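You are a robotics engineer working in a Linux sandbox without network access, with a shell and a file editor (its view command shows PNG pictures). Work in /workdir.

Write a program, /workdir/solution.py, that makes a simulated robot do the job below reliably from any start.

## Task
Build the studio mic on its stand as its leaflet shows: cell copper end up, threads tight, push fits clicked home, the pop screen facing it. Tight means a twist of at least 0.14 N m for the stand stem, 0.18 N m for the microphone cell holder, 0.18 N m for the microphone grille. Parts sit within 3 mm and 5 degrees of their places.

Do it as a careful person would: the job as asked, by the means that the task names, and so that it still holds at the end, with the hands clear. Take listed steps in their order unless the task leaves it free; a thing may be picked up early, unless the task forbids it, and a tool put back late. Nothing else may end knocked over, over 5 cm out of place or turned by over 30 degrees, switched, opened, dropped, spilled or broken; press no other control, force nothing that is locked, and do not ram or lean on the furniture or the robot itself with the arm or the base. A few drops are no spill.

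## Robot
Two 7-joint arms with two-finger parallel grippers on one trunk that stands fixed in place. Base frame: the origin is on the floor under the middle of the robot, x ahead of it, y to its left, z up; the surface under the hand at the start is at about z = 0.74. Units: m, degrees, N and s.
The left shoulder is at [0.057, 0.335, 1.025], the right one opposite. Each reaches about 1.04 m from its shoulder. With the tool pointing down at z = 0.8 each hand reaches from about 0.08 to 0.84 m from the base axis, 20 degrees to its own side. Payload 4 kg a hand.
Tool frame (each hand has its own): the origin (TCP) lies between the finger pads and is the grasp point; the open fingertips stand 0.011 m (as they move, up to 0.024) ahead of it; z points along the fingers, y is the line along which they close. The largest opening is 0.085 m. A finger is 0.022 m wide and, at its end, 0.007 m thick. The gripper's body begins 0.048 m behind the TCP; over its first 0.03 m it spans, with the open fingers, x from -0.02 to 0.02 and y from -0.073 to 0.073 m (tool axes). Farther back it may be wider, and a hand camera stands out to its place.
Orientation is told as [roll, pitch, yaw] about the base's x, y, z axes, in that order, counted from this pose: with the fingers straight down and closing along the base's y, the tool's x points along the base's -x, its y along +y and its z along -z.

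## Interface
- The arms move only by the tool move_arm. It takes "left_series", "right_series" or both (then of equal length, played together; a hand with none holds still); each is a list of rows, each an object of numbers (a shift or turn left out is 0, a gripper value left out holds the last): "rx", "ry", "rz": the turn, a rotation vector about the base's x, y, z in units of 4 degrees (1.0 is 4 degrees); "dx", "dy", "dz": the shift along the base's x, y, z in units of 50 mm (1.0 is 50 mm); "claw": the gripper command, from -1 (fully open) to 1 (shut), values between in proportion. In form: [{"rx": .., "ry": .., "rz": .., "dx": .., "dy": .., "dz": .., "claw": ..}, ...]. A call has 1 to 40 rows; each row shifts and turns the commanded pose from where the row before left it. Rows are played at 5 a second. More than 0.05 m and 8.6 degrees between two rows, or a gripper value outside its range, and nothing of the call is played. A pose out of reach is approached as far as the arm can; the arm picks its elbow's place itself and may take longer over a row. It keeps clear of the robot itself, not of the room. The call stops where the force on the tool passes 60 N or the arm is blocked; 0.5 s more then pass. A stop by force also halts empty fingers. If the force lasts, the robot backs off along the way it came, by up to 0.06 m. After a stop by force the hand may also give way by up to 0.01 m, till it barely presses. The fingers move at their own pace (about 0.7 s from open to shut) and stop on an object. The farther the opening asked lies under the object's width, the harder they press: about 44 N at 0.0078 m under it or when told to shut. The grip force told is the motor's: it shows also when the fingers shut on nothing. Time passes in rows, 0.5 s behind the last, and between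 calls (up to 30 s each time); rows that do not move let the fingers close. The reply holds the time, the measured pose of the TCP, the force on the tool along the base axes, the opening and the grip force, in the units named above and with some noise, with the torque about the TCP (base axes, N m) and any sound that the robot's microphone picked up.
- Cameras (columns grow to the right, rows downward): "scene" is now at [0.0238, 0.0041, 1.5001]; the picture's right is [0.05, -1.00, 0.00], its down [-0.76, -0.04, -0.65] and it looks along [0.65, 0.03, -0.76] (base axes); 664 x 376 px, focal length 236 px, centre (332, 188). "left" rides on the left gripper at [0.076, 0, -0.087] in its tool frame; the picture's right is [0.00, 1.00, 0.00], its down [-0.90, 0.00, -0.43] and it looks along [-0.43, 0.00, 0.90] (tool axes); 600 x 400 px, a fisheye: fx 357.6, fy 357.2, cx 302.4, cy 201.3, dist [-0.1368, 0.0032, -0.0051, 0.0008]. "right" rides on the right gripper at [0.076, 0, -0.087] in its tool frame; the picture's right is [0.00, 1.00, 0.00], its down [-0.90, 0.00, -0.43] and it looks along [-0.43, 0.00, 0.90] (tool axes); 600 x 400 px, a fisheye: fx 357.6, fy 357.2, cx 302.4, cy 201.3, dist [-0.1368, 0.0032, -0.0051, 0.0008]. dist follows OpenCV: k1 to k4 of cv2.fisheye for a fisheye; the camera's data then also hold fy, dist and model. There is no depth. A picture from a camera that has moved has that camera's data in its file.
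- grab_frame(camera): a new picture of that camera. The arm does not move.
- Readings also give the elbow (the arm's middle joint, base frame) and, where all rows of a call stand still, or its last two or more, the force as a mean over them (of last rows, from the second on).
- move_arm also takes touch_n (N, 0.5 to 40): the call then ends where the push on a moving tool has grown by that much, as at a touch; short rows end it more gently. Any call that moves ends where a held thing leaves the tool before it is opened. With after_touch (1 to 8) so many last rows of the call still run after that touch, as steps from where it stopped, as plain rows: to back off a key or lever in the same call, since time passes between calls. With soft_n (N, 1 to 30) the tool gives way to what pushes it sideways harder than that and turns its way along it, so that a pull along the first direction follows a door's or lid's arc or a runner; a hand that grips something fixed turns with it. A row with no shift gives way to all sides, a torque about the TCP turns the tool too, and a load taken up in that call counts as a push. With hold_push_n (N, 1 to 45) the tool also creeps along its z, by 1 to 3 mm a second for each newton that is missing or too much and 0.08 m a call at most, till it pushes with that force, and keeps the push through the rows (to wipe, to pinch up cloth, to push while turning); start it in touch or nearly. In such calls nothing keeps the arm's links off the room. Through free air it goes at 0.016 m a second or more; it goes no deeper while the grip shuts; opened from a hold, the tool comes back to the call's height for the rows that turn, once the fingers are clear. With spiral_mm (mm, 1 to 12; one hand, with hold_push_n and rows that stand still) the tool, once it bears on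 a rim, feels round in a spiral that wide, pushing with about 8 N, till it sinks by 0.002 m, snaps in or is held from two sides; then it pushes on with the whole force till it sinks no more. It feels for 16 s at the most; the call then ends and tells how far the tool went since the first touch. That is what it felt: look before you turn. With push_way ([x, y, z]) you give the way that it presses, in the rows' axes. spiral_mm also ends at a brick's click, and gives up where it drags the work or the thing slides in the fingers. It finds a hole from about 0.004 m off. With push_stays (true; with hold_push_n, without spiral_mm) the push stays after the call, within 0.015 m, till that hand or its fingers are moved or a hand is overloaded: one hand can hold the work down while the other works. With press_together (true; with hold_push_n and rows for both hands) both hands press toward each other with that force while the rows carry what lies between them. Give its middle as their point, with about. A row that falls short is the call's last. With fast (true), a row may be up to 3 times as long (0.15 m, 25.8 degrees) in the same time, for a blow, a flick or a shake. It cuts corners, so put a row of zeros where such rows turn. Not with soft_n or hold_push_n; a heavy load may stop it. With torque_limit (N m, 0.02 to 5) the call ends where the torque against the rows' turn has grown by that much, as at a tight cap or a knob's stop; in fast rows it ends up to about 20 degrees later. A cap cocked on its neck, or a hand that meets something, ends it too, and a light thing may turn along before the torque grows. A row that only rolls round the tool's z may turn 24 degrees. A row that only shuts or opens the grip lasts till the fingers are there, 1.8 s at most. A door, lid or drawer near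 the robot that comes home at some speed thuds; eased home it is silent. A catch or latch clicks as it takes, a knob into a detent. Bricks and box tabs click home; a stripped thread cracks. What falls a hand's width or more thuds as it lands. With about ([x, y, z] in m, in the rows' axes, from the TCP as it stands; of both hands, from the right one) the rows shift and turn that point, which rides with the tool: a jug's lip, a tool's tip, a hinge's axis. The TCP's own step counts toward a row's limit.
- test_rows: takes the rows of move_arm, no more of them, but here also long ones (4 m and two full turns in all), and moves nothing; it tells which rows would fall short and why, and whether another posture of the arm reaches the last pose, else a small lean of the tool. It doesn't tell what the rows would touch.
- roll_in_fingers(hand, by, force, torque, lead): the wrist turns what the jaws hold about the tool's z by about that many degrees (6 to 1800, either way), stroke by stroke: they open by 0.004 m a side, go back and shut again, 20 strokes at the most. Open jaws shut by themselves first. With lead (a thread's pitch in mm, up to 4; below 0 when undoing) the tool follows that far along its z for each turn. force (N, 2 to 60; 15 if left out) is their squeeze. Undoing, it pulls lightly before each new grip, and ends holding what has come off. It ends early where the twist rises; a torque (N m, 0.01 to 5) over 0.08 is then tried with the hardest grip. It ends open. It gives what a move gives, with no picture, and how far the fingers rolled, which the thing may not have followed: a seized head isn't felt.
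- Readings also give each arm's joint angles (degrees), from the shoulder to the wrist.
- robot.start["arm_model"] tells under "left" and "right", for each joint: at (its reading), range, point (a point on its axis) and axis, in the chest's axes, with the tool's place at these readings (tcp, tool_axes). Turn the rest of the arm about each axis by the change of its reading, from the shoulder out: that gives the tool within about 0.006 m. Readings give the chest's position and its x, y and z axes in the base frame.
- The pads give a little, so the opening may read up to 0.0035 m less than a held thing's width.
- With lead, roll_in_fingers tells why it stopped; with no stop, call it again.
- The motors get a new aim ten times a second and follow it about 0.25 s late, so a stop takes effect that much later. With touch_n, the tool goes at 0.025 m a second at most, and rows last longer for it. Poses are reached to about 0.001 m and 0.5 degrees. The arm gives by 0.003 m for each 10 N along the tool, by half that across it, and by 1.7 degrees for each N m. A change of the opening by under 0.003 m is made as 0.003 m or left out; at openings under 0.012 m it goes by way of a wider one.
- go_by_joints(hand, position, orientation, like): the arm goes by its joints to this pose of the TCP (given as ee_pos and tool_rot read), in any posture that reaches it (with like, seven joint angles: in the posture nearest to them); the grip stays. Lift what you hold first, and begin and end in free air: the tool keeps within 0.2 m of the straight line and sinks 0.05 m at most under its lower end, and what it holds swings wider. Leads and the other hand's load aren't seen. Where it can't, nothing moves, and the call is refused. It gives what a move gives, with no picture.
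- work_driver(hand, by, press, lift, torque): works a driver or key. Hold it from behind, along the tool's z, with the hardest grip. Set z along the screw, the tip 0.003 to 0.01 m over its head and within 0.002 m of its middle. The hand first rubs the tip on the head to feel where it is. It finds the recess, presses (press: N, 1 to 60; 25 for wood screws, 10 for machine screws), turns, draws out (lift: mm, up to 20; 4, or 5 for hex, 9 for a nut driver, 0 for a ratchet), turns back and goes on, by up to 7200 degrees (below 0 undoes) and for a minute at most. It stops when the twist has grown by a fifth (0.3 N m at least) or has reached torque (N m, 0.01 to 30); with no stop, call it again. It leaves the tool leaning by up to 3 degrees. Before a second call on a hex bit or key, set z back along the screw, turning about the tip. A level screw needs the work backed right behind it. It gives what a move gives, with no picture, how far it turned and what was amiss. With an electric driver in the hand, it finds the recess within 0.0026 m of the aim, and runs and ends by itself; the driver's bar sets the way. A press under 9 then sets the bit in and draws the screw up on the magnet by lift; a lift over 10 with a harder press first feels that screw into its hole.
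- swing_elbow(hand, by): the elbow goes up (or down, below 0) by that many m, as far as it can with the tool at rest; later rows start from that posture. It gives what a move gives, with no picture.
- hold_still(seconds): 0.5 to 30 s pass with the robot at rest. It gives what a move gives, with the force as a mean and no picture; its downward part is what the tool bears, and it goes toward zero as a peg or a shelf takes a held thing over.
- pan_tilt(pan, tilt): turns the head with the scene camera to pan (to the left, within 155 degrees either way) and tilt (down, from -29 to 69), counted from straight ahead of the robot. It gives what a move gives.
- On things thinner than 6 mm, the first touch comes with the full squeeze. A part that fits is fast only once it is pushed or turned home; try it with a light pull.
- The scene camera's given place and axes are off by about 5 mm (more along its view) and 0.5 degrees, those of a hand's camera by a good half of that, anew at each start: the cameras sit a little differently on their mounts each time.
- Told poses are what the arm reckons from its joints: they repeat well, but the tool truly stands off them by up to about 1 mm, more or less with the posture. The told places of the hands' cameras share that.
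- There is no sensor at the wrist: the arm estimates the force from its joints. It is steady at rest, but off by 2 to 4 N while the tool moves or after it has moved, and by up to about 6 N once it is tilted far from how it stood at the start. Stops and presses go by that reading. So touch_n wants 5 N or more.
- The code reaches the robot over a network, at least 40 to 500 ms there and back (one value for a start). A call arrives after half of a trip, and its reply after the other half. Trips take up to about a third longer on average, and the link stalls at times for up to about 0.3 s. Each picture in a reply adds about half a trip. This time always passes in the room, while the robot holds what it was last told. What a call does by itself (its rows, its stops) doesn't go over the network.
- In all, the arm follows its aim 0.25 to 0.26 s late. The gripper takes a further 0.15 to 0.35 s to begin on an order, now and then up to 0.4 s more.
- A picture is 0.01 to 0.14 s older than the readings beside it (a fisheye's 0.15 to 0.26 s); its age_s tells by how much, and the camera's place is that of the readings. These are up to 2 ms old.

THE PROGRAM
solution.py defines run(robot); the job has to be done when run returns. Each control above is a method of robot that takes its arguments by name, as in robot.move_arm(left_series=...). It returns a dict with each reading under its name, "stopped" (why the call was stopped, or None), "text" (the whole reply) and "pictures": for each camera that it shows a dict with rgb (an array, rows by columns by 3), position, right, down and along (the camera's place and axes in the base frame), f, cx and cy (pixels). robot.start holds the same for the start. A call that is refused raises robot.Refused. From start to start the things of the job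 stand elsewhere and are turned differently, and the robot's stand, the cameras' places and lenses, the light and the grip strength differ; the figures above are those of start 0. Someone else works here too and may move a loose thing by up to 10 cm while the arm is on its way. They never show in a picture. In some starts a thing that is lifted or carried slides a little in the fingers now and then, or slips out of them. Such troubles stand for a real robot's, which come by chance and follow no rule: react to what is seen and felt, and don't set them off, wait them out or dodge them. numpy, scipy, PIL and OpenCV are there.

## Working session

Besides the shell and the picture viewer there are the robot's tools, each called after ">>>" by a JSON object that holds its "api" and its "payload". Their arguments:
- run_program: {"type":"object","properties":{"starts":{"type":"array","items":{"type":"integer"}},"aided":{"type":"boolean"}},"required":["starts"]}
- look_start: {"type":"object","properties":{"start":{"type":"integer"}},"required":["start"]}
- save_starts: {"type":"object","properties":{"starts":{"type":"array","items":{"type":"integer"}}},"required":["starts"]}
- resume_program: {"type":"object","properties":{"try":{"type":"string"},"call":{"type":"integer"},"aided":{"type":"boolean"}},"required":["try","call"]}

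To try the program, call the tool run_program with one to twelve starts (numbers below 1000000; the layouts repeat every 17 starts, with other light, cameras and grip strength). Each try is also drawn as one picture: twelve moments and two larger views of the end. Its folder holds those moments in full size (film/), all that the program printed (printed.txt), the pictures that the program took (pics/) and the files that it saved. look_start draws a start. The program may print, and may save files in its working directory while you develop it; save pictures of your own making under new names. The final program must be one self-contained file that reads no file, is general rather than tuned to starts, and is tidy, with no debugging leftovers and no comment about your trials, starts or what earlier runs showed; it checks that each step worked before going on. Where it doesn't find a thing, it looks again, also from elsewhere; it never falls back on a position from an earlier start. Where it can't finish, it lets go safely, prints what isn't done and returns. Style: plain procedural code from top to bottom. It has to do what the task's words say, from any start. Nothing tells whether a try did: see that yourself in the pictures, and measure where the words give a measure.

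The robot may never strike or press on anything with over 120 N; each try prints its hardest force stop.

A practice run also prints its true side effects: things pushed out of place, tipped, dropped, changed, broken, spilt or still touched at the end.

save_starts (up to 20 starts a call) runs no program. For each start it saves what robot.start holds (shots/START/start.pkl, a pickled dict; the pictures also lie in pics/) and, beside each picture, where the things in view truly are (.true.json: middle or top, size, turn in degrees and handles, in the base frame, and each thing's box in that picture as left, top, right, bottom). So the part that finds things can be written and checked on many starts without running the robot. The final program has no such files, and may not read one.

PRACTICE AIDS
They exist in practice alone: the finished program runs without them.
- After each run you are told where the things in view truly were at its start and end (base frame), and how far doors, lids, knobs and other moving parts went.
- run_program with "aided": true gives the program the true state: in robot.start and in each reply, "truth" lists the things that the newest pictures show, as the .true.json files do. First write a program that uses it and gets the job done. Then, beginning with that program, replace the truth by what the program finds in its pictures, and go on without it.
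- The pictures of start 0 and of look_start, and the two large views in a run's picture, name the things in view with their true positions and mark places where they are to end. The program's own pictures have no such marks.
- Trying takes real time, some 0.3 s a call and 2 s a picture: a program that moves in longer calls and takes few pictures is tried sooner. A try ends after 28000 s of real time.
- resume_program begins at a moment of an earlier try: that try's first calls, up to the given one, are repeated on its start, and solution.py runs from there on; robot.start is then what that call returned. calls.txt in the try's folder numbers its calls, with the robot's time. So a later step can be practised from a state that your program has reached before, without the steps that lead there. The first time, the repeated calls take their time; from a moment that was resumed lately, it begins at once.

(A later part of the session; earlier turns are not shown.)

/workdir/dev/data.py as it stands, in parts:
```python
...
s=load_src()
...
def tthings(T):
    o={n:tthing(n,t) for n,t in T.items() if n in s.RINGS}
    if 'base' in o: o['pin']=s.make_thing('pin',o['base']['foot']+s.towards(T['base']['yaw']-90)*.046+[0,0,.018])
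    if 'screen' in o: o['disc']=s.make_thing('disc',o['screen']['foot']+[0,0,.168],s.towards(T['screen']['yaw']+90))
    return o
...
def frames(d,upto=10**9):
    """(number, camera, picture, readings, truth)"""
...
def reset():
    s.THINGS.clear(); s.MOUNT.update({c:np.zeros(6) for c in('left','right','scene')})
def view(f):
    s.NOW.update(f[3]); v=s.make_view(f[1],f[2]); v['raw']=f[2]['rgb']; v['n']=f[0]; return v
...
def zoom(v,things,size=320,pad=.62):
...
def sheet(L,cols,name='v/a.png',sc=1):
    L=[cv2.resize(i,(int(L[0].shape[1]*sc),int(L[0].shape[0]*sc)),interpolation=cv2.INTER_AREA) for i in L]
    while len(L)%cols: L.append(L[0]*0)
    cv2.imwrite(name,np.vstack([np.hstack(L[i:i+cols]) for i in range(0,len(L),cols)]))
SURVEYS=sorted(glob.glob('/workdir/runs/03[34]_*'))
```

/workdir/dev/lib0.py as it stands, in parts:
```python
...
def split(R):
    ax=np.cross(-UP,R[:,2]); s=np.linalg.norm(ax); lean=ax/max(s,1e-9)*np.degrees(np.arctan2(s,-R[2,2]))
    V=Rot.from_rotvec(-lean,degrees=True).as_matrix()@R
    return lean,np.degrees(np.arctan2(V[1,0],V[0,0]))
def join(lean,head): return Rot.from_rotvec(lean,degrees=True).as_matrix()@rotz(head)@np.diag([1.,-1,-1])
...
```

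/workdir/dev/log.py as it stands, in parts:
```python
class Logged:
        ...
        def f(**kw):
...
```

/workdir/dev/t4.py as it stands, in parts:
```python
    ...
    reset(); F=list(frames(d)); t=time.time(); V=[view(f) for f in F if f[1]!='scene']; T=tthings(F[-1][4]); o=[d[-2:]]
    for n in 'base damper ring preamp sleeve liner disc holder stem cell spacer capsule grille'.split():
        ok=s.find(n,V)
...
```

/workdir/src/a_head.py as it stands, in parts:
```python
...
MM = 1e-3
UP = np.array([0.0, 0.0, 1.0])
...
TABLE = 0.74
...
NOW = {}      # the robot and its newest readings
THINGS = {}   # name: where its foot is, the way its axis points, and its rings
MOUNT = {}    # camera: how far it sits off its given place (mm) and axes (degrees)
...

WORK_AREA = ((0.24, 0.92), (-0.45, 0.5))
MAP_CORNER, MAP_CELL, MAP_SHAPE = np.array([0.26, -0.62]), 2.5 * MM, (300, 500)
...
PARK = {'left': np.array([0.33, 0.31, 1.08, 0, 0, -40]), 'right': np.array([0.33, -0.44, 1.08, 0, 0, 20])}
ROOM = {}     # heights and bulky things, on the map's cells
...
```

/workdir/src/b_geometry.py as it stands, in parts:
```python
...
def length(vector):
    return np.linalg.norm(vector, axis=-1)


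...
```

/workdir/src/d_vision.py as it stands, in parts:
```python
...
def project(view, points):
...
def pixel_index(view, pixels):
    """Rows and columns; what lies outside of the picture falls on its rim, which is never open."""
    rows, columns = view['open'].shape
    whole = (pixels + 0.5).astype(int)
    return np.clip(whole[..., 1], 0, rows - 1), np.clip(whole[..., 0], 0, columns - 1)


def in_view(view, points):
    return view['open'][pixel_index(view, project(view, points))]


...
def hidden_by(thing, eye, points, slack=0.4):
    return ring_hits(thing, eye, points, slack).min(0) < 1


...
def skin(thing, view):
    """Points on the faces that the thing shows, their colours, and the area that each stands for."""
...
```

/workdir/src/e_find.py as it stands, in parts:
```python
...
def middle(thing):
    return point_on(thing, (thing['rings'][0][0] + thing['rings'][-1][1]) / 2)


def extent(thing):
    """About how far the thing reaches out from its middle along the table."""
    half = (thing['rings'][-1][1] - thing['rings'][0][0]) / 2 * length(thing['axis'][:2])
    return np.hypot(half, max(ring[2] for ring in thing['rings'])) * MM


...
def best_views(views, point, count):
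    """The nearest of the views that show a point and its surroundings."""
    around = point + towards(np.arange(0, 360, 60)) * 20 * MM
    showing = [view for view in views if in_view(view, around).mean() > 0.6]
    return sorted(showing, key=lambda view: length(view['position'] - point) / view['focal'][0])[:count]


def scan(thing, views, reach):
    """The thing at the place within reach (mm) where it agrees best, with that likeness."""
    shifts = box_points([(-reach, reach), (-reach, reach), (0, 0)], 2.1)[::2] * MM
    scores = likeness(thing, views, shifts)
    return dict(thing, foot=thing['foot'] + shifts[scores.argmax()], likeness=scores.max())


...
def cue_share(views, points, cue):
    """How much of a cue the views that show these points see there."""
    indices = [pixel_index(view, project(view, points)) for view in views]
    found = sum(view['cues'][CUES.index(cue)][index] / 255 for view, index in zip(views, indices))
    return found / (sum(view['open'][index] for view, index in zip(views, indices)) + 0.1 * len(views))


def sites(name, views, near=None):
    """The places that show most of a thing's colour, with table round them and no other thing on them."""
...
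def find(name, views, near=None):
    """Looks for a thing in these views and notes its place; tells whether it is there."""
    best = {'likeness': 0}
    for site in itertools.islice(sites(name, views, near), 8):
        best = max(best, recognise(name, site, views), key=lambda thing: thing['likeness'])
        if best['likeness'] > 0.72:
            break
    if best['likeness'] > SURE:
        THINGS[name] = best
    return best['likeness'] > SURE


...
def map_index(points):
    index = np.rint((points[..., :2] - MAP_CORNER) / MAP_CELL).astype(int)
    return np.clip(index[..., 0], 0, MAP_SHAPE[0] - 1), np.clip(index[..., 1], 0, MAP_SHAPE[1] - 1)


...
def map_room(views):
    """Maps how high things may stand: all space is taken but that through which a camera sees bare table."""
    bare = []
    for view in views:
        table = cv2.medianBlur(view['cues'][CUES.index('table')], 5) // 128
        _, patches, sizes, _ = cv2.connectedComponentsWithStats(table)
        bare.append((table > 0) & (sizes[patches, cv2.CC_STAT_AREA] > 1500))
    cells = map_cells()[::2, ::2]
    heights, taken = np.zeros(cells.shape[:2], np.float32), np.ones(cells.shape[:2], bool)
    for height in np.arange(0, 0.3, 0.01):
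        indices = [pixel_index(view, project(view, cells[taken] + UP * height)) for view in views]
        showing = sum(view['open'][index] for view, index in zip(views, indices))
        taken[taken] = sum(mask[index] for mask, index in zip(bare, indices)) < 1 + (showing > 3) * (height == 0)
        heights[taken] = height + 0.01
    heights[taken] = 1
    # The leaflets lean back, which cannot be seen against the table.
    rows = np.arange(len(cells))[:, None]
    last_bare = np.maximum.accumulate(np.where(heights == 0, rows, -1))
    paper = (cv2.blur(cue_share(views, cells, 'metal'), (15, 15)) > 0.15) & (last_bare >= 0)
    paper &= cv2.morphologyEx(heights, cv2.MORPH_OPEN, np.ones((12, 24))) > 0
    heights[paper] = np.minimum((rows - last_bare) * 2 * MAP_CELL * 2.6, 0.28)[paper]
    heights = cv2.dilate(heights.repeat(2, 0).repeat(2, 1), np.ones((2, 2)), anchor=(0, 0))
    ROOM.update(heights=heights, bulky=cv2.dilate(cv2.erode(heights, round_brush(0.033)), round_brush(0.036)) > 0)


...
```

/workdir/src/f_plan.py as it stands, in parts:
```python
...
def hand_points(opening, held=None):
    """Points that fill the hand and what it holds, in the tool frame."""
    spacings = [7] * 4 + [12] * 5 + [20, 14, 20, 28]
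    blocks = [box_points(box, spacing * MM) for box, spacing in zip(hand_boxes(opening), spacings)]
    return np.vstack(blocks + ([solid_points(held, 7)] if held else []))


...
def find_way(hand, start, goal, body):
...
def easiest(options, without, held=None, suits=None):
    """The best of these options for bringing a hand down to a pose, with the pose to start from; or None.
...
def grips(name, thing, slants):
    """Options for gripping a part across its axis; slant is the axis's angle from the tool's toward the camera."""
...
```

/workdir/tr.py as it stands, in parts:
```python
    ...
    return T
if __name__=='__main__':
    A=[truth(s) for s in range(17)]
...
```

```bash
cd /workdir && cat dev/lib0.py; echo ------; cat dev/e12.py; echo -----; cat dev/e15.py; ls runs | tail -30; ls /tmp/w*.pkl
```

```text
import numpy as np, cv2, pickle, time
from scipy.spatial.transform import Rotation as Rot
R0=np.diag([-1.,1.,-1.])
S={}
def rpy(r): return Rot.from_euler('xyz',r,degrees=True).as_matrix()@R0
def to_rpy(R): return Rot.from_matrix(R@R0).as_euler('xyz',degrees=True)
def upd(r):
    S['r']=r; return r
def pose(h):
    r=S['r']; return np.array(r[h+'_ee_pos']),rpy(r[h+'_tool_rot'])
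def rows_to(p0,R0_,p1,R1,step=0.04,ang=8.0,claw=None):
    d=np.array(p1)-p0; rv=Rot.from_matrix(R1@R0_.T).as_rotvec(degrees=True)
    n=int(max(1,np.ceil(np.linalg.norm(d)/step),np.ceil(np.linalg.norm(rv)/ang)))
    row=dict(dx=d[0]/n/.05,dy=d[1]/n/.05,dz=d[2]/n/.05,rx=rv[0]/n/4,ry=rv[1]/n/4,rz=rv[2]/n/4)
    row={k:float(v) for k,v in row.items()}
    if claw is not None: row['claw']=claw
    return [dict(row) for _ in range(n)]
def go(h,p,R=None,step=0.04,claw=None,**kw):
    p0,Rc=pose(h)
    rows=rows_to(p0,Rc,p,Rc if R is None else R,step,claw=claw)
    for i in range(0,len(rows),40):
        r=upd(S['robot'].move_arm(**{h+'_series':rows[i:i+40]},**kw))
        if r['stopped']: print('stopped',r['stopped']); break
    return r
def snap(cam,name):
    r=S['robot'].grab_frame(camera=cam)
    p=r['pictures'][cam]
    cv2.imwrite(name+'.png',p['rgb'][:,:,::-1])
    pickle.dump((p,{k:v for k,v in r.items() if k!='pictures'}),open(name+'.pkl','wb'))
    return p
def look_pose(cam,target,yaw=0):
    d=np.array(target,float)-cam; d/=np.linalg.norm(d)
    right=np.array([-np.sin(np.radians(yaw)),np.cos(np.radians(yaw)),0]); right-=d*(right@d); right/=np.linalg.norm(right)
    down=np.cross(d,right)
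    C=np.array([[0,1,0],[-.9026,0,-.4305],[-.4305,0,.9026]]).T
    R=np.array([right,down,d]).T@C.T
    return cam-R@np.array([.076,0,-.087]),R
T={}
def tru(r):
    for x in r.get('truth') or []: T[x['name'].split()[-1]]=x
def brief(tag,h,r=None):
    r=r or S['r']
    std=('time_s','left_','right_','chest','head','left joints','right joints')
    extra=[l for l in r['text'].splitlines() if not l.startswith(std)]
    print(tag,'t',r['time_s'],'p',r[h+'_ee_pos'],r[h+'_tool_rot'],'F',r[h+'_wrist_force'],'M',r[h+'_moment'],'w',r[h+'_gripper_width'],r[h+'_grip_force'],'|',r['stopped'],extra)
def claw(w): return float(np.clip(1-2*w/0.085,-1,1))
def grip(h,w): return upd(S['robot'].move_arm(**{h+'_series':[{'claw':claw(w)}]}))
def rel(h,d,**kw):
    p,R=pose(h); return go(h,p+d,R,**kw)
SH={'left':np.array([.06,.33,1.025]),'right':np.array([.06,-.33,1.025])}
UP=np.array([0,0,1.])
def wrap(a): return (a+180)%360-180
def rotz(a): return Rot.from_euler('z',a,degrees=True).as_matrix()
def split(R):
    ax=np.cross(-UP,R[:,2]); s=np.linalg.norm(ax); lean=ax/max(s,1e-9)*np.degrees(np.arctan2(s,-R[2,2]))
    V=Rot.from_rotvec(-lean,degrees=True).as_matrix()@R
    return lean,np.degrees(np.arctan2(V[1,0],V[0,0]))
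def join(lean,head): return Rot.from_rotvec(lean,degrees=True).as_matrix()@rotz(head)@np.diag([1.,-1,-1])
def down(head): return join(np.zeros(3),head)
def az(h,p): d=p-SH[h]; return np.degrees(np.arctan2(d[1],d[0]))
def mv(h,p,R=None,step=0.04,**kw):
    p=np.array(p,float); p0,Ra=pose(h); R=Ra if R is None else R
    l0,h0=split(Ra); l1,h1=split(R)
    j7=S['r'][h+'_joint angles'][6]*(1 if h=='right' else -1)
    h0=az(h,p0)+j7+wrap(h0-az(h,p0)-j7); h1=az(h,p)+wrap(h1-az(h,p))
    if abs(wrap(h1-h0))<3: h1=h0+wrap(h1-h0)
    n=int(np.ceil(max(.01,np.linalg.norm(p-p0)/step,(abs(h1-h0)+np.linalg.norm(l1-l0))/8.3)))
    rows=[]
    for i in range(n):
        f=(i+1)/n; Rb=join(l0+(l1-l0)*f,h0+(h1-h0)*f)
        rows+=rows_to(p0,Ra,p0+(p-p0)/n,Rb,1,20); Ra=Rb
    for i in range(0,n,40):
        r=upd(S['robot'].move_arm(**{h+'_series':rows[i:i+40]},**kw))
        if r['stopped']: break
    return r
def shift(h,d,step=0.04,**kw):
    return upd(S['robot'].move_arm(**{h+'_series':rows_to(np.zeros(3),np.eye(3),np.array(d,float),np.eye(3),step)},**kw))
def brief(tag,h,r=None):
    r=r or S['r']
    std=('time_s','left_','right_','chest','head','left joints','right joints')
    extra=[l.replace("; the commanded pose now lies on the row's line, as far along as the tool got",'') for l in r['text'].splitlines() if not l.startswith(std)]
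    print(tag,r['time_s'],r[h+'_ee_pos'],r[h+'_tool_rot'],'F',r[h+'_wrist_force'],'Mz',r[h+'_moment'][2],'w',r[h+'_gripper_width'],r[h+'_grip_force'],*extra)
def jt(h): print('   q',np.round(S['r'][h+'_joint angles']).astype(int),S['r'][h+'_elbow'])
def tip(w): return 0.0235-0.0125*(max(w-0.02,0)/0.065)**2.2
def tt(n):
    tru(S['robot'].grab_frame(camera='scene')); print('   truth',n,T[n]['centre'],T[n]['yaw'],T[n]['tilt'],T[n]['foot_top_z'])
def unit(v): return v/np.linalg.norm(v)
def ik(h,p,R,sw=0):
    s=1 if h=='right' else -1; w=p-R[:,2]*0.3096-SH[h]; d=np.linalg.norm(w); L1,L2=.4208,.3143
    if d>L1+L2-.002: return None,None
    e=w/d; a=(L1*L1-L2*L2+d*d)/2/d; top=unit(UP-e*e[2]); side=np.cross(top,e)*s
    E=e*a+np.sqrt(L1*L1-a*a)*(top*np.cos(np.radians(sw))+side*np.sin(np.radians(sw)))
    u=E/L1; f=(w-E)/L2; n=unit(np.cross(u,f))
    A=Rot.from_matrix(np.c_[np.cross(n,u),n,u]).as_euler('ZYZ',degrees=True)
    B=Rot.from_matrix(np.c_[np.cross(n,f),n,f].T@R@rotz(180)).as_euler('ZYZ',degrees=True)
    return np.array([s*A[0],A[1],-s*A[2],np.degrees(np.arccos(u@f)),-s*B[0],B[1],-s*B[2]]),E+SH[h]
def swivel(h):
    p,R=pose(h); s=1 if h=='right' else -1; e=unit(p-R[:,2]*0.3096-SH[h]); top=unit(UP-e*e[2]); side=np.cross(top,e)*s
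    E=np.array(S['r'][h+'_elbow'])-SH[h]; return np.degrees(np.arctan2(E@side,E@top))
def jt(h): print('   q',np.round(S['r'][h+'_joint angles']).astype(int),'elbow y',S['r'][h+'_elbow'][1],'sw %.0f'%swivel(h))
def upright(h,n,gz,spot,hd,w,th=35):
    c=np.array(T[n]['centre']); yw=T[n]['yaw']+(S.get('flip',90) if n=='sleeve' else 0); a=rotz(yw)[:,0]; L=T[n]['size'][2]
    g=c+a*(gz-L/2); k=tip(w)-0.008
    R=join(np.cross(UP,a)*th,yw); p=g-R[:,2]*k
    mv(h,p+[0,0,0.12],R); grip(h,w+0.025)
    mv(h,p,R); grip(h,0); brief('grip',h); snap(h,'inhand_'+n)
    shift(h,[0,0,0.1])
    spot=np.array(spot); u=rotz(hd)[:,0]
    R2=join(-np.cross(UP,u)*(90-th),hd); p2=spot+[0,0,gz]-R2[:,2]*k
    
    p0,Ra=pose(h); l0,h0=split(Ra); l1,h1=split(R2); h0=az(h,p0)+wrap(h0-az(h,p0))
    for f in np.linspace(.125,1,8): mv(h,p0+(p2+[0,0,.1]-p0)*f,join(l0+(l1-l0)*f,h0+(h1-h0)*f))
    jt(h)
    mv(h,p2+[0,0,0.008],R2); shift(h,[0,0,-0.014],step=0.002,touch_n=5); brief('put',h)
    grip(h,w+0.03); shift(h,[0,0,0.1]); tt(n)
def take(h,n,gz,w,hd):
    c=np.array(T[n]['centre']); p=np.array([c[0],c[1],0.74+gz+tip(w)])
    mv(h,p+[0,0,0.08],down(hd-90)); grip(h,w+0.02); mv(h,p); grip(h,0); grip(h,w+0.012)
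    mv(h,p,down(hd)); grip(h,0); brief('g2',h); snap(h,'held_'+n)
    shift(h,[0,0,0.08]); return p[2]

def park(h): mv(h,pose(h)[0]*[1,1,0]+[0,0,max(0.97,pose(h)[0][2])]); mv(h,[0.42,0.27 if h=='left' else -0.33,1.08],down(-60 if h=='left' else 60))
def place(h,n,z,top,hd,parent='base',push=None,spiral=None):
    b=np.array(T[parent]['centre'])+[0.0004,0,0]; q=np.array([b[0],b[1],z+top+0.005])
    p=pose(h)[0]; mv(h,[p[0],p[1],max(q[2]+0.01,p[2])])
    mv(h,q+[0,0,0.01],down(hd)); mv(h,q,down(hd)); mv(h,q,down(hd)); brief(n+' above',h); snap(h,'above_'+n)
    shift(h,[0,0,-0.06],step=0.002,touch_n=5); brief('touch',h); print('   foot',round(pose(h)[0][2]-z,4)); tt(n)
    if push: upd(S['robot'].move_arm(**{h+'_series':[{}]*10},hold_push_n=push,**({'spiral_mm':spiral} if spiral else {}))); brief('push',h); tt(n)
def leave(h,n,w):
    grip(h,w+0.025); shift(h,[0,0,0.03]); snap(h,'after_'+n); tt(n)
def begin(robot):
    S['robot']=robot; upd(robot.hold_still(seconds=0.5)); tru(robot.grab_frame(camera='scene'))
def pull(h,n):
    shift(h,[0,0,0.009],step=0.0007,touch_n=6); brief('pull',h); tt(n)
def yaws():
    tru(S['robot'].grab_frame(camera='scene')); print([(n[:4],T[n]['yaw'],T[n]['foot_top_z'][0]) for n in ('grille','preamplifier','sleeve','holder','stem','base')])
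def push(h,n,f):
    shift(h,[0,0,-0.04],step=0.001,touch_n=f); brief('push%d'%f,h); tt(n)

def sync(h):
    r=shift(h,[0,0,-0.004],step=0.001,touch_n=5)
def seat(h,n,z,want,f=6,sp=2):
    for i in range(3):
        if pose(h)[0][2]-z<want+0.0012: break
        upd(S['robot'].move_arm(**{h+'_series':[{}]*3},hold_push_n=f,spiral_mm=sp)); brief('spiral',h); print('   foot',round(pose(h)[0][2]-z,4))
        if pose(h)[0][2]-z<want+0.0012: break
        shift(h,[0,0,-0.04],step=0.002,touch_n=5); print('   foot',round(pose(h)[0][2]-z,4))
def feel(h,top,w):
    b=np.array(T['base']['centre']); p=pose(h)[0]; mv(h,[p[0],p[1],0.74+top+0.035]); grip(h,w); mv(h,[b[0],b[1],0.74+top+0.03]); shift(h,[0,0,-0.02],step=0.001,touch_n=5); print('   top',round(pose(h)[0][2]-tip(w)-0.74,4))

def click(h,n,fs=(10,14,18,22,26,30,35,40)):
    for f in fs:
        shift(h,[0,0,-0.05],step=0.00125,touch_n=f)
        if 'snap' in S['r']['text']: break
    brief('click%d'%f,h); tt(n); shift(h,[0,0,.02])
def tch(h,d,f=5):
    shift(h,[0,0,-d],step=max(0.001,d/40),touch_n=f); return pose(h)[0][2]
def yaws():
    tru(S['robot'].grab_frame(camera='scene')); print([(n[:4],T[n]['yaw'],T[n]['foot_top_z'][0]) for n in ('grille','preamplifier','sleeve','holder','stem','base')])

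def exact(h,p,R,n=6):
    for i in range(n):
        if np.linalg.norm((pose(h)[0]-p)[:2])<0.00025 and i: break
        mv(h,p,R)
def screw(h,n,t):
    for i in range(4):
        r=upd(S['robot'].roll_in_fingers(hand=h,by=1800,force=20,torque=t,lead=1.25))
        if 'rose' in r['text']: break
    brief('roll',h); tt(n)
def turn(h,a,step=1,**kw):
    n=int(np.ceil(abs(a)/step)); return upd(S['robot'].move_arm(**{h+'_series':[{'rz':a/n/4}]*n+([{}]*3 if not kw else [])},**kw))
------
def screw(h,n,t):
    for i in range(4):
        r=upd(S['robot'].roll_in_fingers(hand=h,by=1800,force=20,torque=t,lead=1.25))
        if 'rose' in r['text']: break
    brief('roll',h); tt(n)
def run(robot):
    begin(robot); h='left'; park('right'); S['flip']=-90
    upright(h,'stem',0.012,[0.34,0.12,0.74],60,0.026)
    z=take(h,'stem',0.004,0.026,0); place(h,'stem',z,0.028,-20); seat(h,'stem',z,.023,8,3); screw(h,'stem',.25); shift(h,[0,0,.08])
    z=take(h,'spacer',0.002,0.03,-20); place(h,'spacer',z,0.066,-20); leave(h,'spacer',0.03); park(h); h='right'
    z=take(h,'damper',0.002,0.038,40); place(h,'damper',z,0.066,30); leave(h,'damper',0.038); shift(h,[0,0,.06])
    upright(h,'holder',0.010,[0.33,-0.14,0.74],-60,0.042)
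    z=take(h,'holder',0.003,0.042,60); place(h,'holder',z,0.066,30); seat(h,'holder',z,.061,8,3); screw(h,'holder',.3)
    leave(h,'holder',0.042); shift(h,[0,0,.06]); park(h); h='left'
    z=take(h,'cell',0.038,0.014,-20); place(h,'cell',z,0.118,-20); leave(h,'cell',0.014); park(h); h='right'
    upright(h,'sleeve',0.045,[0.33,-0.14,0.74],-60,0.042)
    z=take(h,'sleeve',0.040,0.042,60); place(h,'sleeve',z,0.125,30); leave(h,'sleeve',0.042); feel(h,0.142,0.032); click(h,'sleeve'); park(h); h='left'
    z=take(h,'preamplifier',0.012,0.033,-20); place(h,'preamplifier',z,0.150,-30); print(tch(h,.02,10)-z)
    leave(h,'preamplifier',0.033); feel(h,0.168,0.016); click(h,'preamplifier',(15,20,25,30,35,40)); park(h); h='right'
    z=take(h,'capsule',0.008,0.025,30); place(h,'capsule',z,0.175,30); seat(h,'capsule',z,0.167,5,1.5)
    leave(h,'capsule',0.025); feel(h,0.189,0.004); click(h,'capsule'); park(h); h='left'
    z=take(h,'ring',0.0015,0.043,-20); place(h,'ring',z,0.19,-30)
    print('RING',[round(float(tch(h,.04,f)-z),4) for f in (8,12,16,20)]); tt('ring')
-----
def run(robot):
    begin(robot); h='left'
    off=np.array([-.0005,0,.1833]); pin=np.array([.6315,-.0745,.7735]); R=down(-2)
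    shift(h,[0,0,.005]); done=False
    for d in [(0,0)]+[(1.3*np.cos(a),1.3*np.sin(a)) for a in np.arange(6)*np.pi/3]+[(2.6*np.cos(a),2.6*np.sin(a)) for a in np.arange(12)*np.pi/6]:
        g=pin+[d[0]/1000,d[1]/1000,0]
        for i in range(4):
            p,Q=pose(h); e=g-(p+Q@off)
            if np.linalg.norm(e[:2])<.0004 and i: break
            shift(h,e)
        tch(h,.012,5); p,Q=pose(h); f=p+Q@off; print(np.round((f-pin)*1000,1),end=' ')
        if f[2]<.768: done=True; break
    tt('screen')
    if done:
        print('POP',[(round(float(tch(h,.04,f)-.935+.012),4),'snap' in S['r']['text']) for f in (5,10,15,22)]); tt('screen'); snap(h,'pop4')
        shift(h,[0,0,.02],step=.001,touch_n=8); brief('pull',h)
        turn(h,-10,1,torque_limit=.2); brief('popturn',h); grip(h,.014); shift(h,[0,0,.06]); tt('screen')
    mv(h,[.5,-.072,1.0]); mv(h,[.45,.2,1.0]); h='right'
    p=np.array([.6335,-.026,.942]); mv(h,p+[0,0,.06],down(120)); grip(h,.06); exact(h,p,down(120))
    def show(tag=''):
        r=S['r']; tru(robot.grab_frame(camera='scene')); print(tag,'%.1f'%r[h+'_tool_rot'][2],r[h+'_moment'][2],r[h+'_grip_force'],[int(T[n]['yaw']) for n in ('grille','preamplifier','sleeve','holder','stem','base')],*[l[:40] for l in r['text'].splitlines() if l.startswith('heard')],'S' if r['stopped'] else '')
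    show('open')
    for t in (.1,.15,.2): turn(h,-12,1,torque_limit=t); show('air%.2f'%t)
    grip(h,0); show('grip')
    for t,s in ((.15,1),(.25,1),(.35,1),(.45,1),(.25,4),(.35,4),(.45,4)): turn(h,-16,s,torque_limit=t); show('T%.2f/%d'%(t,s))
    grip(h,.05); grip(h,.0408); show('soft'); turn(h,-16,1); show(); turn(h,-24,8); show()
017_start9
018_start9
019_start9
020_start9
021_start9
022_start9
023_start9
024_start9
025_start26
025_start43
026_start26
027_start26
028_start26
029_start26
030_start26
031_start26
032_start17
032_start18
033_start34
033_start35
033_start36
033_start37
033_start38
033_start39
033_start40
033_start41
034_start42
034_start45
034_start48
034_start49
/tmp/w34.pkl
/tmp/w35.pkl
/tmp/w36.pkl
/tmp/w37.pkl
/tmp/w38.pkl
/tmp/w39.pkl
/tmp/w40.pkl
/tmp/w41.pkl
/tmp/w42.pkl
/tmp/w45.pkl
/tmp/w48.pkl
/tmp/w49.pkl
```

View /workdir/start0/pics/000_scene.png

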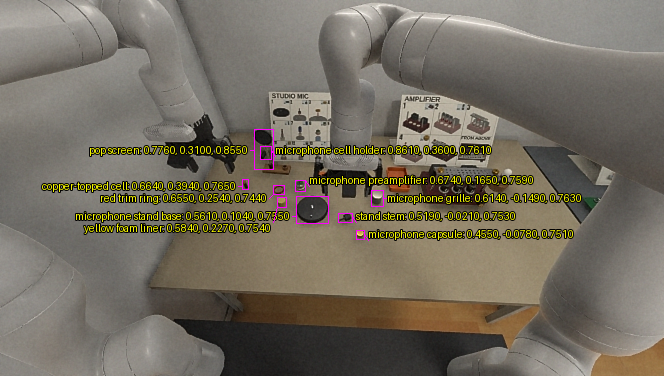

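```bash
cd /workdir && cat > dev/t7.py <<'E'
from data import *
import itertools
L=[]
for d in SURVEYS:
    if d[-2:] not in sys.argv[1:]: continue
    reset(); F=list(frames(d)); V=[view(f) for f in F if f[1]!='scene']; T=tthings(F[-1][4])
    TH,MO,RO,p=pickle.load(open('/tmp/w%s.pkl'%d[-2:],'rb')); s.THINGS.update(TH); s.MOUNT.update(MO); s.ROOM.update(RO)
    c=T['cell']; print(d[-2:],c['foot'],'true lik',s.scan(c,s.best_views(V,c['foot'],5),3)['likeness'], 'bulky',s.ROOM['bulky'][s.map_index(c['foot'])], 'dark',[float(s.cue_share(V,(c['foot']+[0,0,h*.001])[None],'dark')[0].round(2)) for h in (6,18,30,42)],'copper',s.cue_share(V,(c['foot']+[0,0,.04])[None],'copper'))
    print([x[:2].round(3).tolist() for x in itertools.islice(s.sites('cell',V),12)])
    L+=[zoom(v,[c],200,1.2) for v in (s.best_views(V,c['foot'],6)*2)[:6]]
sheet(L,6)
E
cd /workdir && python3 dev/t7.py 37 38 39 45
```

```text
37 [0.43 0.09 0.74] true lik 0.6886616193231664 bulky False dark [0.66, 0.25, 0.0, 0.03] copper [0.1]
[[0.655, -0.11], [0.505, 0.125], [0.24, 0.445], [0.78, 0.485], [0.57, -0.215], [0.4, 0.48], [0.43, 0.085], [0.31, 0.48], [0.83, 0.485], [0.565, 0.485], [0.36, 0.48], [0.665, -0.13]]
38 [ 0.44 -0.01  0.74] true lik 0.6901226951664844 bulky False dark [0.65, 0.43, 0.0, 0.0] copper [0.13]
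[[0.745, -0.075], [0.405, 0.045], [0.605, -0.105], [0.265, 0.48], [0.33, 0.48], [0.585, 0.48], [0.44, -0.01], [0.24, 0.48], [0.745, 0.48], [0.355, 0.48], [0.295, 0.48], [0.445, 0.475]]
39 [0.49 0.05 0.74] true lik 0.6421320854654363 bulky False dark [0.35, 0.29, 0.0, 0.0] copper [0.11]
[[0.54, -0.125], [0.575, 0.3], [0.42, -0.11], [0.42, -0.135], [0.36, 0.475], [0.375, 0.46], [0.24, 0.445], [0.755, 0.48], [0.875, 0.48], [0.8, 0.48], [0.245, 0.48], [0.58, 0.025]]
45 [0.76 0.18 0.74] true lik 0.556241059392074 bulky False dark [0.6, 0.48, 0.12, 0.12] copper [0.24]
[[0.665, -0.17], [0.535, -0.01], [0.24, 0.445], [0.56, -0.27], [0.255, 0.48], [0.36, 0.48], [0.635, 0.485], [0.24, -0.39], [0.33, 0.48], [0.82, 0.485], [0.24, -0.365], [0.385, 0.48]]
```

View /workdir/v/a.png

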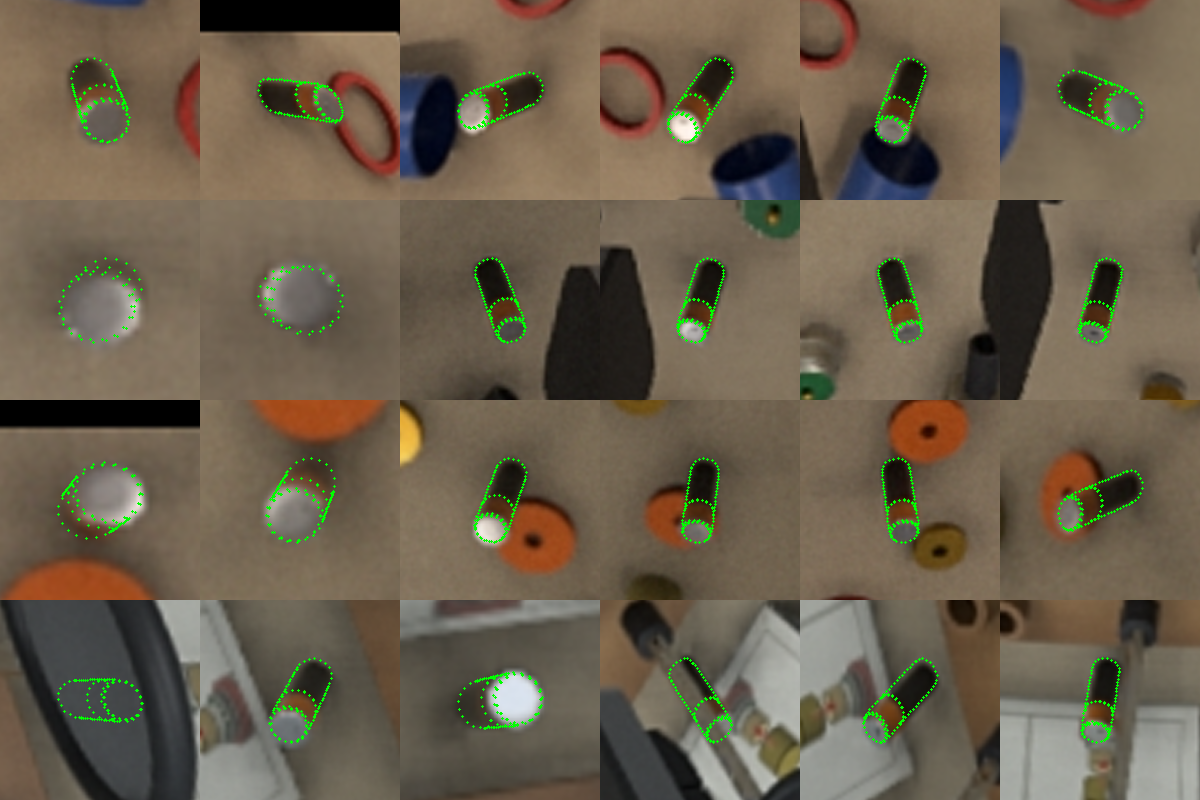

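```bash
cd /workdir && cat > dev/t8.py <<'E'
from data import *
import json
for d in SURVEYS:
    reset(); F=list(frames(d)); V=[view(f) for f in F if f[1]!='scene']; T=tthings(F[-1][4])
    TH,MO,RO,p=pickle.load(open('/tmp/w%s.pkl'%d[-2:],'rb')); s.THINGS.update(TH); s.MOUNT.update(MO); s.ROOM.update(RO)
    c=T['cell']; vs=s.best_views(V,c['foot'],6); s.fit([c],vs,s.STANDING); o=[]
    for v in vs:
        P,col,a=s.skin(c,v); k=(col=='copper')&(a>a[col=='copper'].max()*.6 if (col=='copper').any() else False)
        if k.sum() and a[k].max()>60:
            t=np.log(v['rgb'][s.pixel_index(v,s.project(v,P[k]))]); o.append(np.median(np.c_[t[:,0]-t[:,1],t[:,2]-t[:,1],t[:,1]],0).round(2))
    print(d[-2:],*o)
P=[]
for f in glob.glob('shots/*/**/*.true.json',recursive=True):
    j=json.load(open(f)); j=j['things'] if isinstance(j,dict) else j
    P+=[x['centre'] for x in j if x['name'].split()[-1] in list(s.RINGS)+['preamplifier']]
print(np.min(P,0),np.max(P,0))
E
python3 dev/t8.py
```

```text
34 [ 0.29 -0.21 -0.58] [ 0.32 -0.33 -0.63] [ 0.39 -0.42 -0.58] [ 0.33 -0.32 -0.69] [ 0.35 -0.41 -0.62]
35 [ 0.32 -0.28 -0.38] [ 0.34 -0.27 -0.71] [ 0.26 -0.18 -0.66] [ 0.36 -0.33 -0.82] [ 0.26 -0.19 -0.46]
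36 [ 0.22 -0.16 -0.69] [ 0.31 -0.27 -0.38] [ 0.35 -0.31 -0.65] [ 0.36 -0.36 -0.52] [ 0.32 -0.31 -0.46]
37 [ 0.34 -0.3  -0.51] [ 0.3  -0.2  -0.72] [ 0.37 -0.4  -0.67] [ 0.37 -0.35 -0.83] [ 0.21 -0.13 -0.4 ]
38 [ 0.36 -0.4  -0.63] [ 0.37 -0.35 -0.65] [ 0.39 -0.46 -0.58] [ 0.37 -0.38 -0.81]
39 [ 0.34 -0.32 -0.7 ] [ 0.37 -0.36 -0.64] [ 0.44 -0.54 -0.62] [ 0.34 -0.3  -0.69]
40 [ 0.3  -0.24 -0.67] [ 0.32 -0.24 -0.7 ] [ 0.07  0.03 -0.35] [ 0.34 -0.25 -0.77] [ 0.35 -0.35 -0.56] [ 0.36 -0.4  -0.6 ]
41 [ 0.26 -0.2  -0.35] [ 0.3  -0.27 -0.39] [ 0.18 -0.1  -0.6 ] [ 0.33 -0.31 -0.66] [ 0.3  -0.27 -0.79] [ 0.4  -0.47 -0.55]
42 [ 0.23 -0.16 -0.35] [ 0.25 -0.18 -0.67] [ 0.31 -0.27 -0.44] [ 0.32 -0.22 -0.71] [ 0.19 -0.1  -0.5 ] [ 0.36 -0.34 -0.49]
45 [-0.09  0.15 -0.49] [ 0.3  -0.28 -0.4 ] [ 0.12 -0.09 -0.55] [ 0.4  -0.51 -0.61] [ 0.36 -0.41 -0.72]
48 [ 0.18 -0.11 -0.38] [ 0.3  -0.26 -0.45] [ 0.32 -0.3  -0.74] [ 0.27 -0.21 -0.49] [ 0.34 -0.33 -0.59] [ 0.27 -0.21 -0.63]
49 [ 0.01 -0.   -0.13] [ 0.01  0.02 -0.12] [ 0.   -0.   -0.05] [-0.    0.    0.01] [ 0.    0.   -0.16] [-0.    0.01  0.06]
[ 0.34 -0.29  0.74] [0.86 0.39 0.85]
```

```bash
cd /workdir && python3 - <<'E'
import re
def sub(f,a,b):
    t=open(f).read(); assert t.count(a)==1,(f,a,t.count(a)); open(f,'w').write(t.replace(a,b))
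sub('src/a_head.py',"WORK_AREA = ((0.24, 0.92), (-0.45, 0.5))","WORK_AREA = ((0.26, 0.92), (-0.42, 0.46))")
sub('src/e_find.py',"""    showing = [view for view in views if in_view(view, around).mean() > 0.6]
""","""    showing = [view for view in views if in_view(view, around).mean() > 0.6]
    if 'disc' in THINGS and point[2] < TABLE + 0.1:
        showing = [view for view in showing if hidden_by(THINGS['disc'], view['position'], around).mean() < 0.4]
""")
sub('src/e_find.py',"near), 8):","near), 12):")
sub('src/e_find.py',"""    paper = (cv2.blur(cue_share(views, cells, 'metal'), (15, 15)) > 0.15) & (last_bare >= 0)
    paper &= cv2.morphologyEx(heights, cv2.MORPH_OPEN, np.ones((12, 24))) > 0
    heights[paper] = np.minimum((rows - last_bare) * 2 * MAP_CELL * 2.6, 0.28)[paper]
""","""    paper = (cv2.blur(cue_share(views, cells, 'metal'), (15, 15)) > 0.15) & (last_bare >= 0)
    paper &= cv2.dilate(cv2.erode(heights, np.ones((11, 23))), np.ones((15, 25))) > 0
    heights[paper] = np.minimum((rows - last_bare) * 2 * MAP_CELL * 2.6, np.minimum(heights, 0.28))[paper]
""")
sub('dev/t4.py','cell spacer capsule grille','spacer capsule grille cell')
E
cat > dev/ed.py <<'E'
def sub(f,a,b):
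    f='/workdir/'+f if '/' in f else __import__('glob').glob('/workdir/src/%s_*.py'%f)[0]
    t=open(f).read(); assert t.count(a)==1,(f,a,t.count(a)); open(f,'w').write(t.replace(a,b))
E
(python3 dev/t4.py 0 > /tmp/a0 & python3 dev/t4.py 1 > /tmp/a1; wait; cat /tmp/a0 /tmp/a1); cat dev/t5.py
```

```text
34 bas 71 dam 88 rin 84 pre 65 sle 67 lin 88 z0.9228 a0.8 dis 79 hol 74 ste 85 spa 82 cap 81 gri 84 cel 69 pin 0.54 -0.3 45.9 21s
36 bas 76 dam 87 rin 82 pre 70 sle 83 lin 86 z0.9216 a0.4 dis 80 ERR3 hol 77 ste 85 spa 88 cap 75 gri 81 cel 65 pin 0.53 0.5 45.7 18s
38 bas 70 dam 87 rin 83 pre 71 sle 83 lin 93 z0.9212 a1.3 dis 80 hol 81 ste 83 spa 85 cap 78 gri 79 cel 70 pin 0.57 0.1 46.1 20s
40 bas 70 dam 92 rin 83 pre 69 sle 85 lin 92 z0.9214 a0.9 dis 82 hol 78 ste 85 spa 81 cap 79 gri 84 cel 69 pin 0.63 0.1 46.2 22s
42 bas 65 dam 89 rin 82 pre 67 sle 84 lin 87 z0.9211 a0.8 dis 83 hol 77 ste 81 spa 81 cap 77 gri 81 cel 71 pin 0.65 0.1 46.0 19s
48 bas 76 dam 90 rin 84 pre 70 sle 87 lin 93 z0.9211 a0.7 dis 85 hol 76 ste 83 spa 85 cap 79 gri 82 cel 71 pin 0.62 0.2 46.0 18s
35 bas 80 dam 90 rin 82 pre 74 sle 87 lin 93 z0.9198 a0.8 dis 73 hol 72 ste 79 spa 82 cap 71 gri 77 cel 69 pin 0.52 -0.2 45.9 24s
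37 bas 83 dam 91 rin 83 pre 59 sle 91 lin 94 z0.9214 a0.1 dis 81 hol 78 ste 85 spa 88 cap 74 gri 83 cel 71 pin 0.58 0.4 46.3 19s
39 bas 73 dam 83 rin 88 pre 70 sle 84 lin 92 z0.9211 a0.5 dis 69 hol 78 ste 82 spa 87 cap 75 gri 81 cell MISSING pin 0.59 0.1 46.1 19s
41 bas 70 dam 90 rin 81 pre 75 sle 85 lin 93 z0.9214 a0.5 dis 80 hol 76 ste 85 spa 84 cap 84 gri 80 cel 70 pin 0.64 0.4 46.2 18s
45 bas 73 dam 90 rin 84 pre 69 sle 88 lin 91 z0.9216 a0.3 dis 84 hol 79 ste 82 spa 85 cap 75 gri 82 cel 63 pin 0.57 -0.3 46.0 19s
49 bas 66 dam 90 rin 80 pre 64 sle 86 lin 92 z0.9214 a1.1 dis 83 hol 77 ste 87 spa 83 cap 72 gri 82 cel 73 pin 0.63 0.3 45.8 15s
from data import *
L=[]
for d in SURVEYS[::3]:
    reset(); F=list(frames(d)); a,b,c,p=pickle.load(open('/tmp/w%s.pkl'%d[-2:],'rb')); s.THINGS.update(a); s.MOUNT.update(b); s.ROOM.update(c)
    V=[view(f) for f in F if f[1]!='scene']
    im=cv2.applyColorMap((np.sqrt(np.minimum(c['heights'],.3)/.3)*255).astype(np.uint8),cv2.COLORMAP_JET); i2=np.dstack([c['bulky']*150]*3).astype(np.uint8)
    import itertools
    for n,col in (('stem',(0,0,255)),('grille',(0,255,0)),('disc',(255,255,0))):
        for q in itertools.islice(s.sites(n,V),8): cv2.circle(i2,tuple(int(x) for x in s.map_index(q)[::-1]),3,col,-1)
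    L+=[im[::-1,::-1],i2[::-1,::-1]]
sheet(L,4,sc=.9)
```

```bash
cd /workdir && python3 dev/t7.py 39 && python3 dev/t5.py
```

```text
39 [0.49 0.05 0.74] true lik 0.6421320854654311 bulky False dark [0.35, 0.29, 0.0, 0.0] copper [0.11]
[[0.54, -0.125], [0.575, 0.3], [0.42, -0.11], [0.42, -0.135], [0.58, 0.025], [0.385, 0.445], [0.36, 0.45], [0.59, 0.285], [0.775, -0.17], [0.59, 0.045], [0.265, 0.455], [0.33, 0.45]]
```

View /workdir/v/a.png

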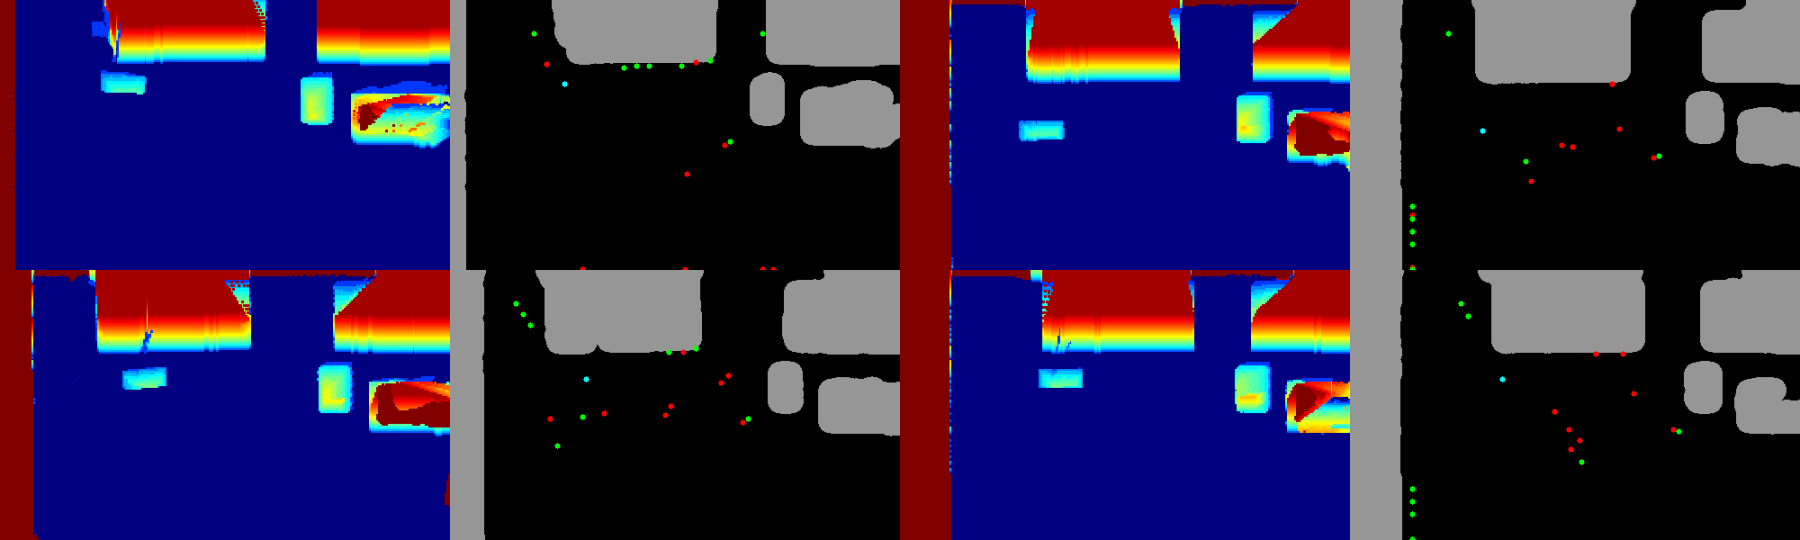

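```bash
cd /workdir && PYTHONPATH=dev python3 - <<'E'
from ed import sub
sub('e',"""    strength = np.max([cv2.GaussianBlur(cue_share(views, cells + UP * height * MM, colour), (0, 0),
                                        1 if name == 'disc' else radius / 9) for height in (6, 18, 30, 42)], axis=0)
""","""    layers = [cells + UP * height * MM for height in (6, 18, 30, 42)]
    strength = np.max([cv2.GaussianBlur(cue_share(views, layer, colour) * (1 - cue_share(views, layer, 'table')) ** 3,
                                        (0, 0), 1 if name == 'disc' else radius / 9) for layer in layers], axis=0)
""")
sub('e',"""        strength[length((cells - middle(THINGS[other]))[..., :2]) < 0.8 * extent(THINGS[other])] = 0
    while strength.max() > 0.08:""","""        strength.flat[hidden_by(THINGS[other], middle(THINGS[other]) + UP, cells.reshape(-1, 3), -6)] = 0
    while strength.max() > 0.04:""")
E
(python3 dev/t4.py 0 > /tmp/a0 & python3 dev/t4.py 1 > /tmp/a1; wait; cat /tmp/a0 /tmp/a1); python3 dev/t7.py 39 37
```

```text
34 bas 71 dam 88 rin 84 pre 65 sle 67 lin 88 z0.9228 a0.8 dis 79 hol 74 ste 85 spa 82 cap 81 gri 84 cel 69 pin 0.54 -0.3 45.9 20s
36 bas 71 dam 87 rin 82 pre 70 sle 83 lin 87 z0.9217 a0.4 dis 80 ERR3 hol 77 ste 85 spa 88 cap 75 gri 81 cel 65 pin 0.53 0.5 45.7 21s
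38 bas 70 dam 87 rin 81 pre 71 sle 83 lin 93 z0.9213 a1.2 dis 80 hol 81 ste 83 spa 85 cap 78 gri 79 cel 70 pin 0.57 0.1 46.1 17s
40 bas 70 dam 91 rin 83 pre 69 sle 85 lin 92 z0.9214 a0.9 dis 82 hol 78 ste 85 spa 81 cap 79 gri 84 cel 69 pin 0.63 0.1 46.2 23s
42 bas 64 dam 88 rin 82 pre 68 sle 84 lin 86 z0.9210 a0.9 dis 83 hol 77 ste 81 spa 81 cap 77 gri 80 cel 71 pin 0.64 0.2 46.0 19s
48 bas 76 dam 90 rin 84 pre 70 sle 87 lin 93 z0.9211 a0.7 dis 85 hol 76 ste 83 spa 85 cap 79 gri 82 cel 71 pin 0.62 0.2 46.0 19s
35 bas 80 dam 91 rin 82 pre 74 sle 87 lin 93 z0.9201 a0.1 dis 73 hol 72 ste 78 spa 82 cap 71 gri 77 cel 69 pin 0.52 -0.2 46.0 25s
37 bas 83 dam 91 rin 83 pre 59 sle 91 lin 94 z0.9214 a0.1 dis 81 hol 78 ste 85 spa 88 cap 74 gri 83 cel 71 pin 0.58 0.4 46.2 20s
39 bas 73 dam 83 rin 88 pre 70 sle 84 lin 92 z0.9211 a0.5 dis 69 hol 78 ste 82 spa 87 cap 75 gri 81 cel 66 pin 0.59 0.2 46.1 18s
41 bas 70 dam 90 rin 82 pre 75 sle 85 lin 93 z0.9214 a0.5 dis 80 hol 77 ste 85 spa 84 cap 83 gri 79 cel 69 pin 0.63 0.4 46.2 19s
45 bas 73 dam 91 rin 84 pre 69 sle 88 lin 91 z0.9216 a0.3 dis 84 hol 79 ste 82 spa 85 cap 75 gri 82 cel 63 pin 0.57 -0.3 46.0 20s
49 bas 66 dam 90 rin 80 pre 64 sle 86 lin 92 z0.9214 a1.1 dis 83 hol 77 ste 86 spa 83 cap 72 gri 82 cel 73 pin 0.63 0.3 45.9 16s
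37 [0.43 0.09 0.74] true lik 0.6878987689125551 bulky False dark [0.66, 0.25, 0.0, 0.03] copper [0.1]
[[0.43, 0.09], [0.775, -0.1], [0.265, 0.455], [0.53, 0.14], [0.775, -0.02], [0.78, 0.26], [0.405, 0.445], [0.775, -0.075], [0.65, 0.275], [0.64, 0.245], [0.43, 0.445], [0.77, 0.24]]
39 [0.49 0.05 0.74] true lik 0.6418500429347851 bulky False dark [0.35, 0.29, 0.0, 0.0] copper [0.11]
[[0.6, 0.33], [0.385, 0.45], [0.26, 0.455], [0.775, -0.175], [0.495, 0.05], [0.355, 0.455], [0.77, -0.085], [0.31, 0.455], [0.545, -0.12], [0.79, 0.195], [0.775, -0.11], [0.78, -0.2]]
```

```bash
cd /workdir && cat > dev/p1.py <<'E'
from data import *
import time
def world(f):
    reset(); TH,MO,RO,p=pickle.load(open(f,'rb')); s.THINGS.update(TH); s.MOUNT.update(MO); s.ROOM.update(RO,kept=np.zeros(s.MAP_SHAPE,bool))
    s.NOW.update(chance=np.random.default_rng(0),whim=0); return p
def fmt(g): return 'NONE' if not g else '%s %s c%.1f'%(g['hand'][0],g['pose'][3:].round(0).astype(int).tolist(),g['cost'])
if __name__=='__main__':
  for f in sorted(glob.glob('/tmp/w??.pkl')):
    world(f); t=time.time(); o=[]
    for n in list(s.PARTS)[:-1]:
        th=s.THINGS[n]; up=th['axis'][2]>.9
        g=s.easiest(s.grips(n,th,{0:0} if up else {55:0,45:1,-55:2,-45:2}),[n])
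        tag=''
        if not g:
            g=s.easiest(s.grips(n,th,{k:0 for k in range(-165,181,15)}),[n]); tag='*'
        if g:
            try: w=s.find_way(g['hand'],s.PARK[g['hand']],g['above'],s.hand_points(g['opening']))
            except RuntimeError: tag+='NOWAY'
        if tag or not up or g['cost']>3.2: o.append(n+tag+' '+fmt(g))
        del s.THINGS[n]
    print(int(f[-6:-4])%17,'; '.join(o).replace(', ',','),'%.0fs'%(time.time()-t),flush=True)
E
timeout 550 python3 dev/p1.py
```

```text
0 stem l [-39,-22,119] c3.9; damper* l [-5,-14,-20] c2.3; holder l [-22,-33,179] c8.6 1s
1 stem r [-23,-26,138] c2.6; holder l [3,-35,-176] c3.3; sleeve r [-12,-33,161] c2.7 1s
2 stem r [35,-5,-98] c2.0; holder l [36,-17,-83] c3.4; sleeve r [-33,-12,110] c1.9 1s
3 stem l [18,-30,-149] c3.0; holder l [15,-33,7] c5.1; sleeve l [-35,5,81] c2.2 1s
4 stem l [15,-32,26] c6.0; holder l [34,-8,-103] c1.7; sleeve l [31,-16,-117] c1.9 1s
5 stem r [26,-23,-132] c3.4; holderNOWAY l [-11,-38,-163] c5.0; sleeve* r [0,0,-52] c2.0 1s
6 stem r [-27,-22,129] c2.5; holder l [35,-7,-85] c5.6; sleeve l [34,-9,-105] c2.0 1s
7 stem* r [0,0,29] c2.1; holder l [-29,27,16] c3.1; sleeve l [-34,20,27] c3.9; ring l [0,0,-160] c3.4 1s
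8 stem l [-34,-8,103] c3.9; holder l [-22,27,40] c1.6; sleeve l [25,-24,-134] c2.3; liner* r [8,-13,30] c2.3 1s
11 stem r [-32,-14,114] c2.4; holder l [-4,35,7] c2.9; cell* NONE; sleeveNOWAY l [-31,-25,-198] c5.2; liner* l [-7,-13,-30] c2.3 2s
14 stem r [-15,-33,173] c4.8; holder l [17,36,7] c3.6; cell* r [-10,-28,-20] c2.5; sleeve r [-29,20,56] c2.0 1s
15 stem r [-35,4,83] c2.1; holder l [33,-12,-109] c2.2; cell l [12,-33,-161] c2.8; sleeve l [-32,-17,-79] c6.4 1s
```

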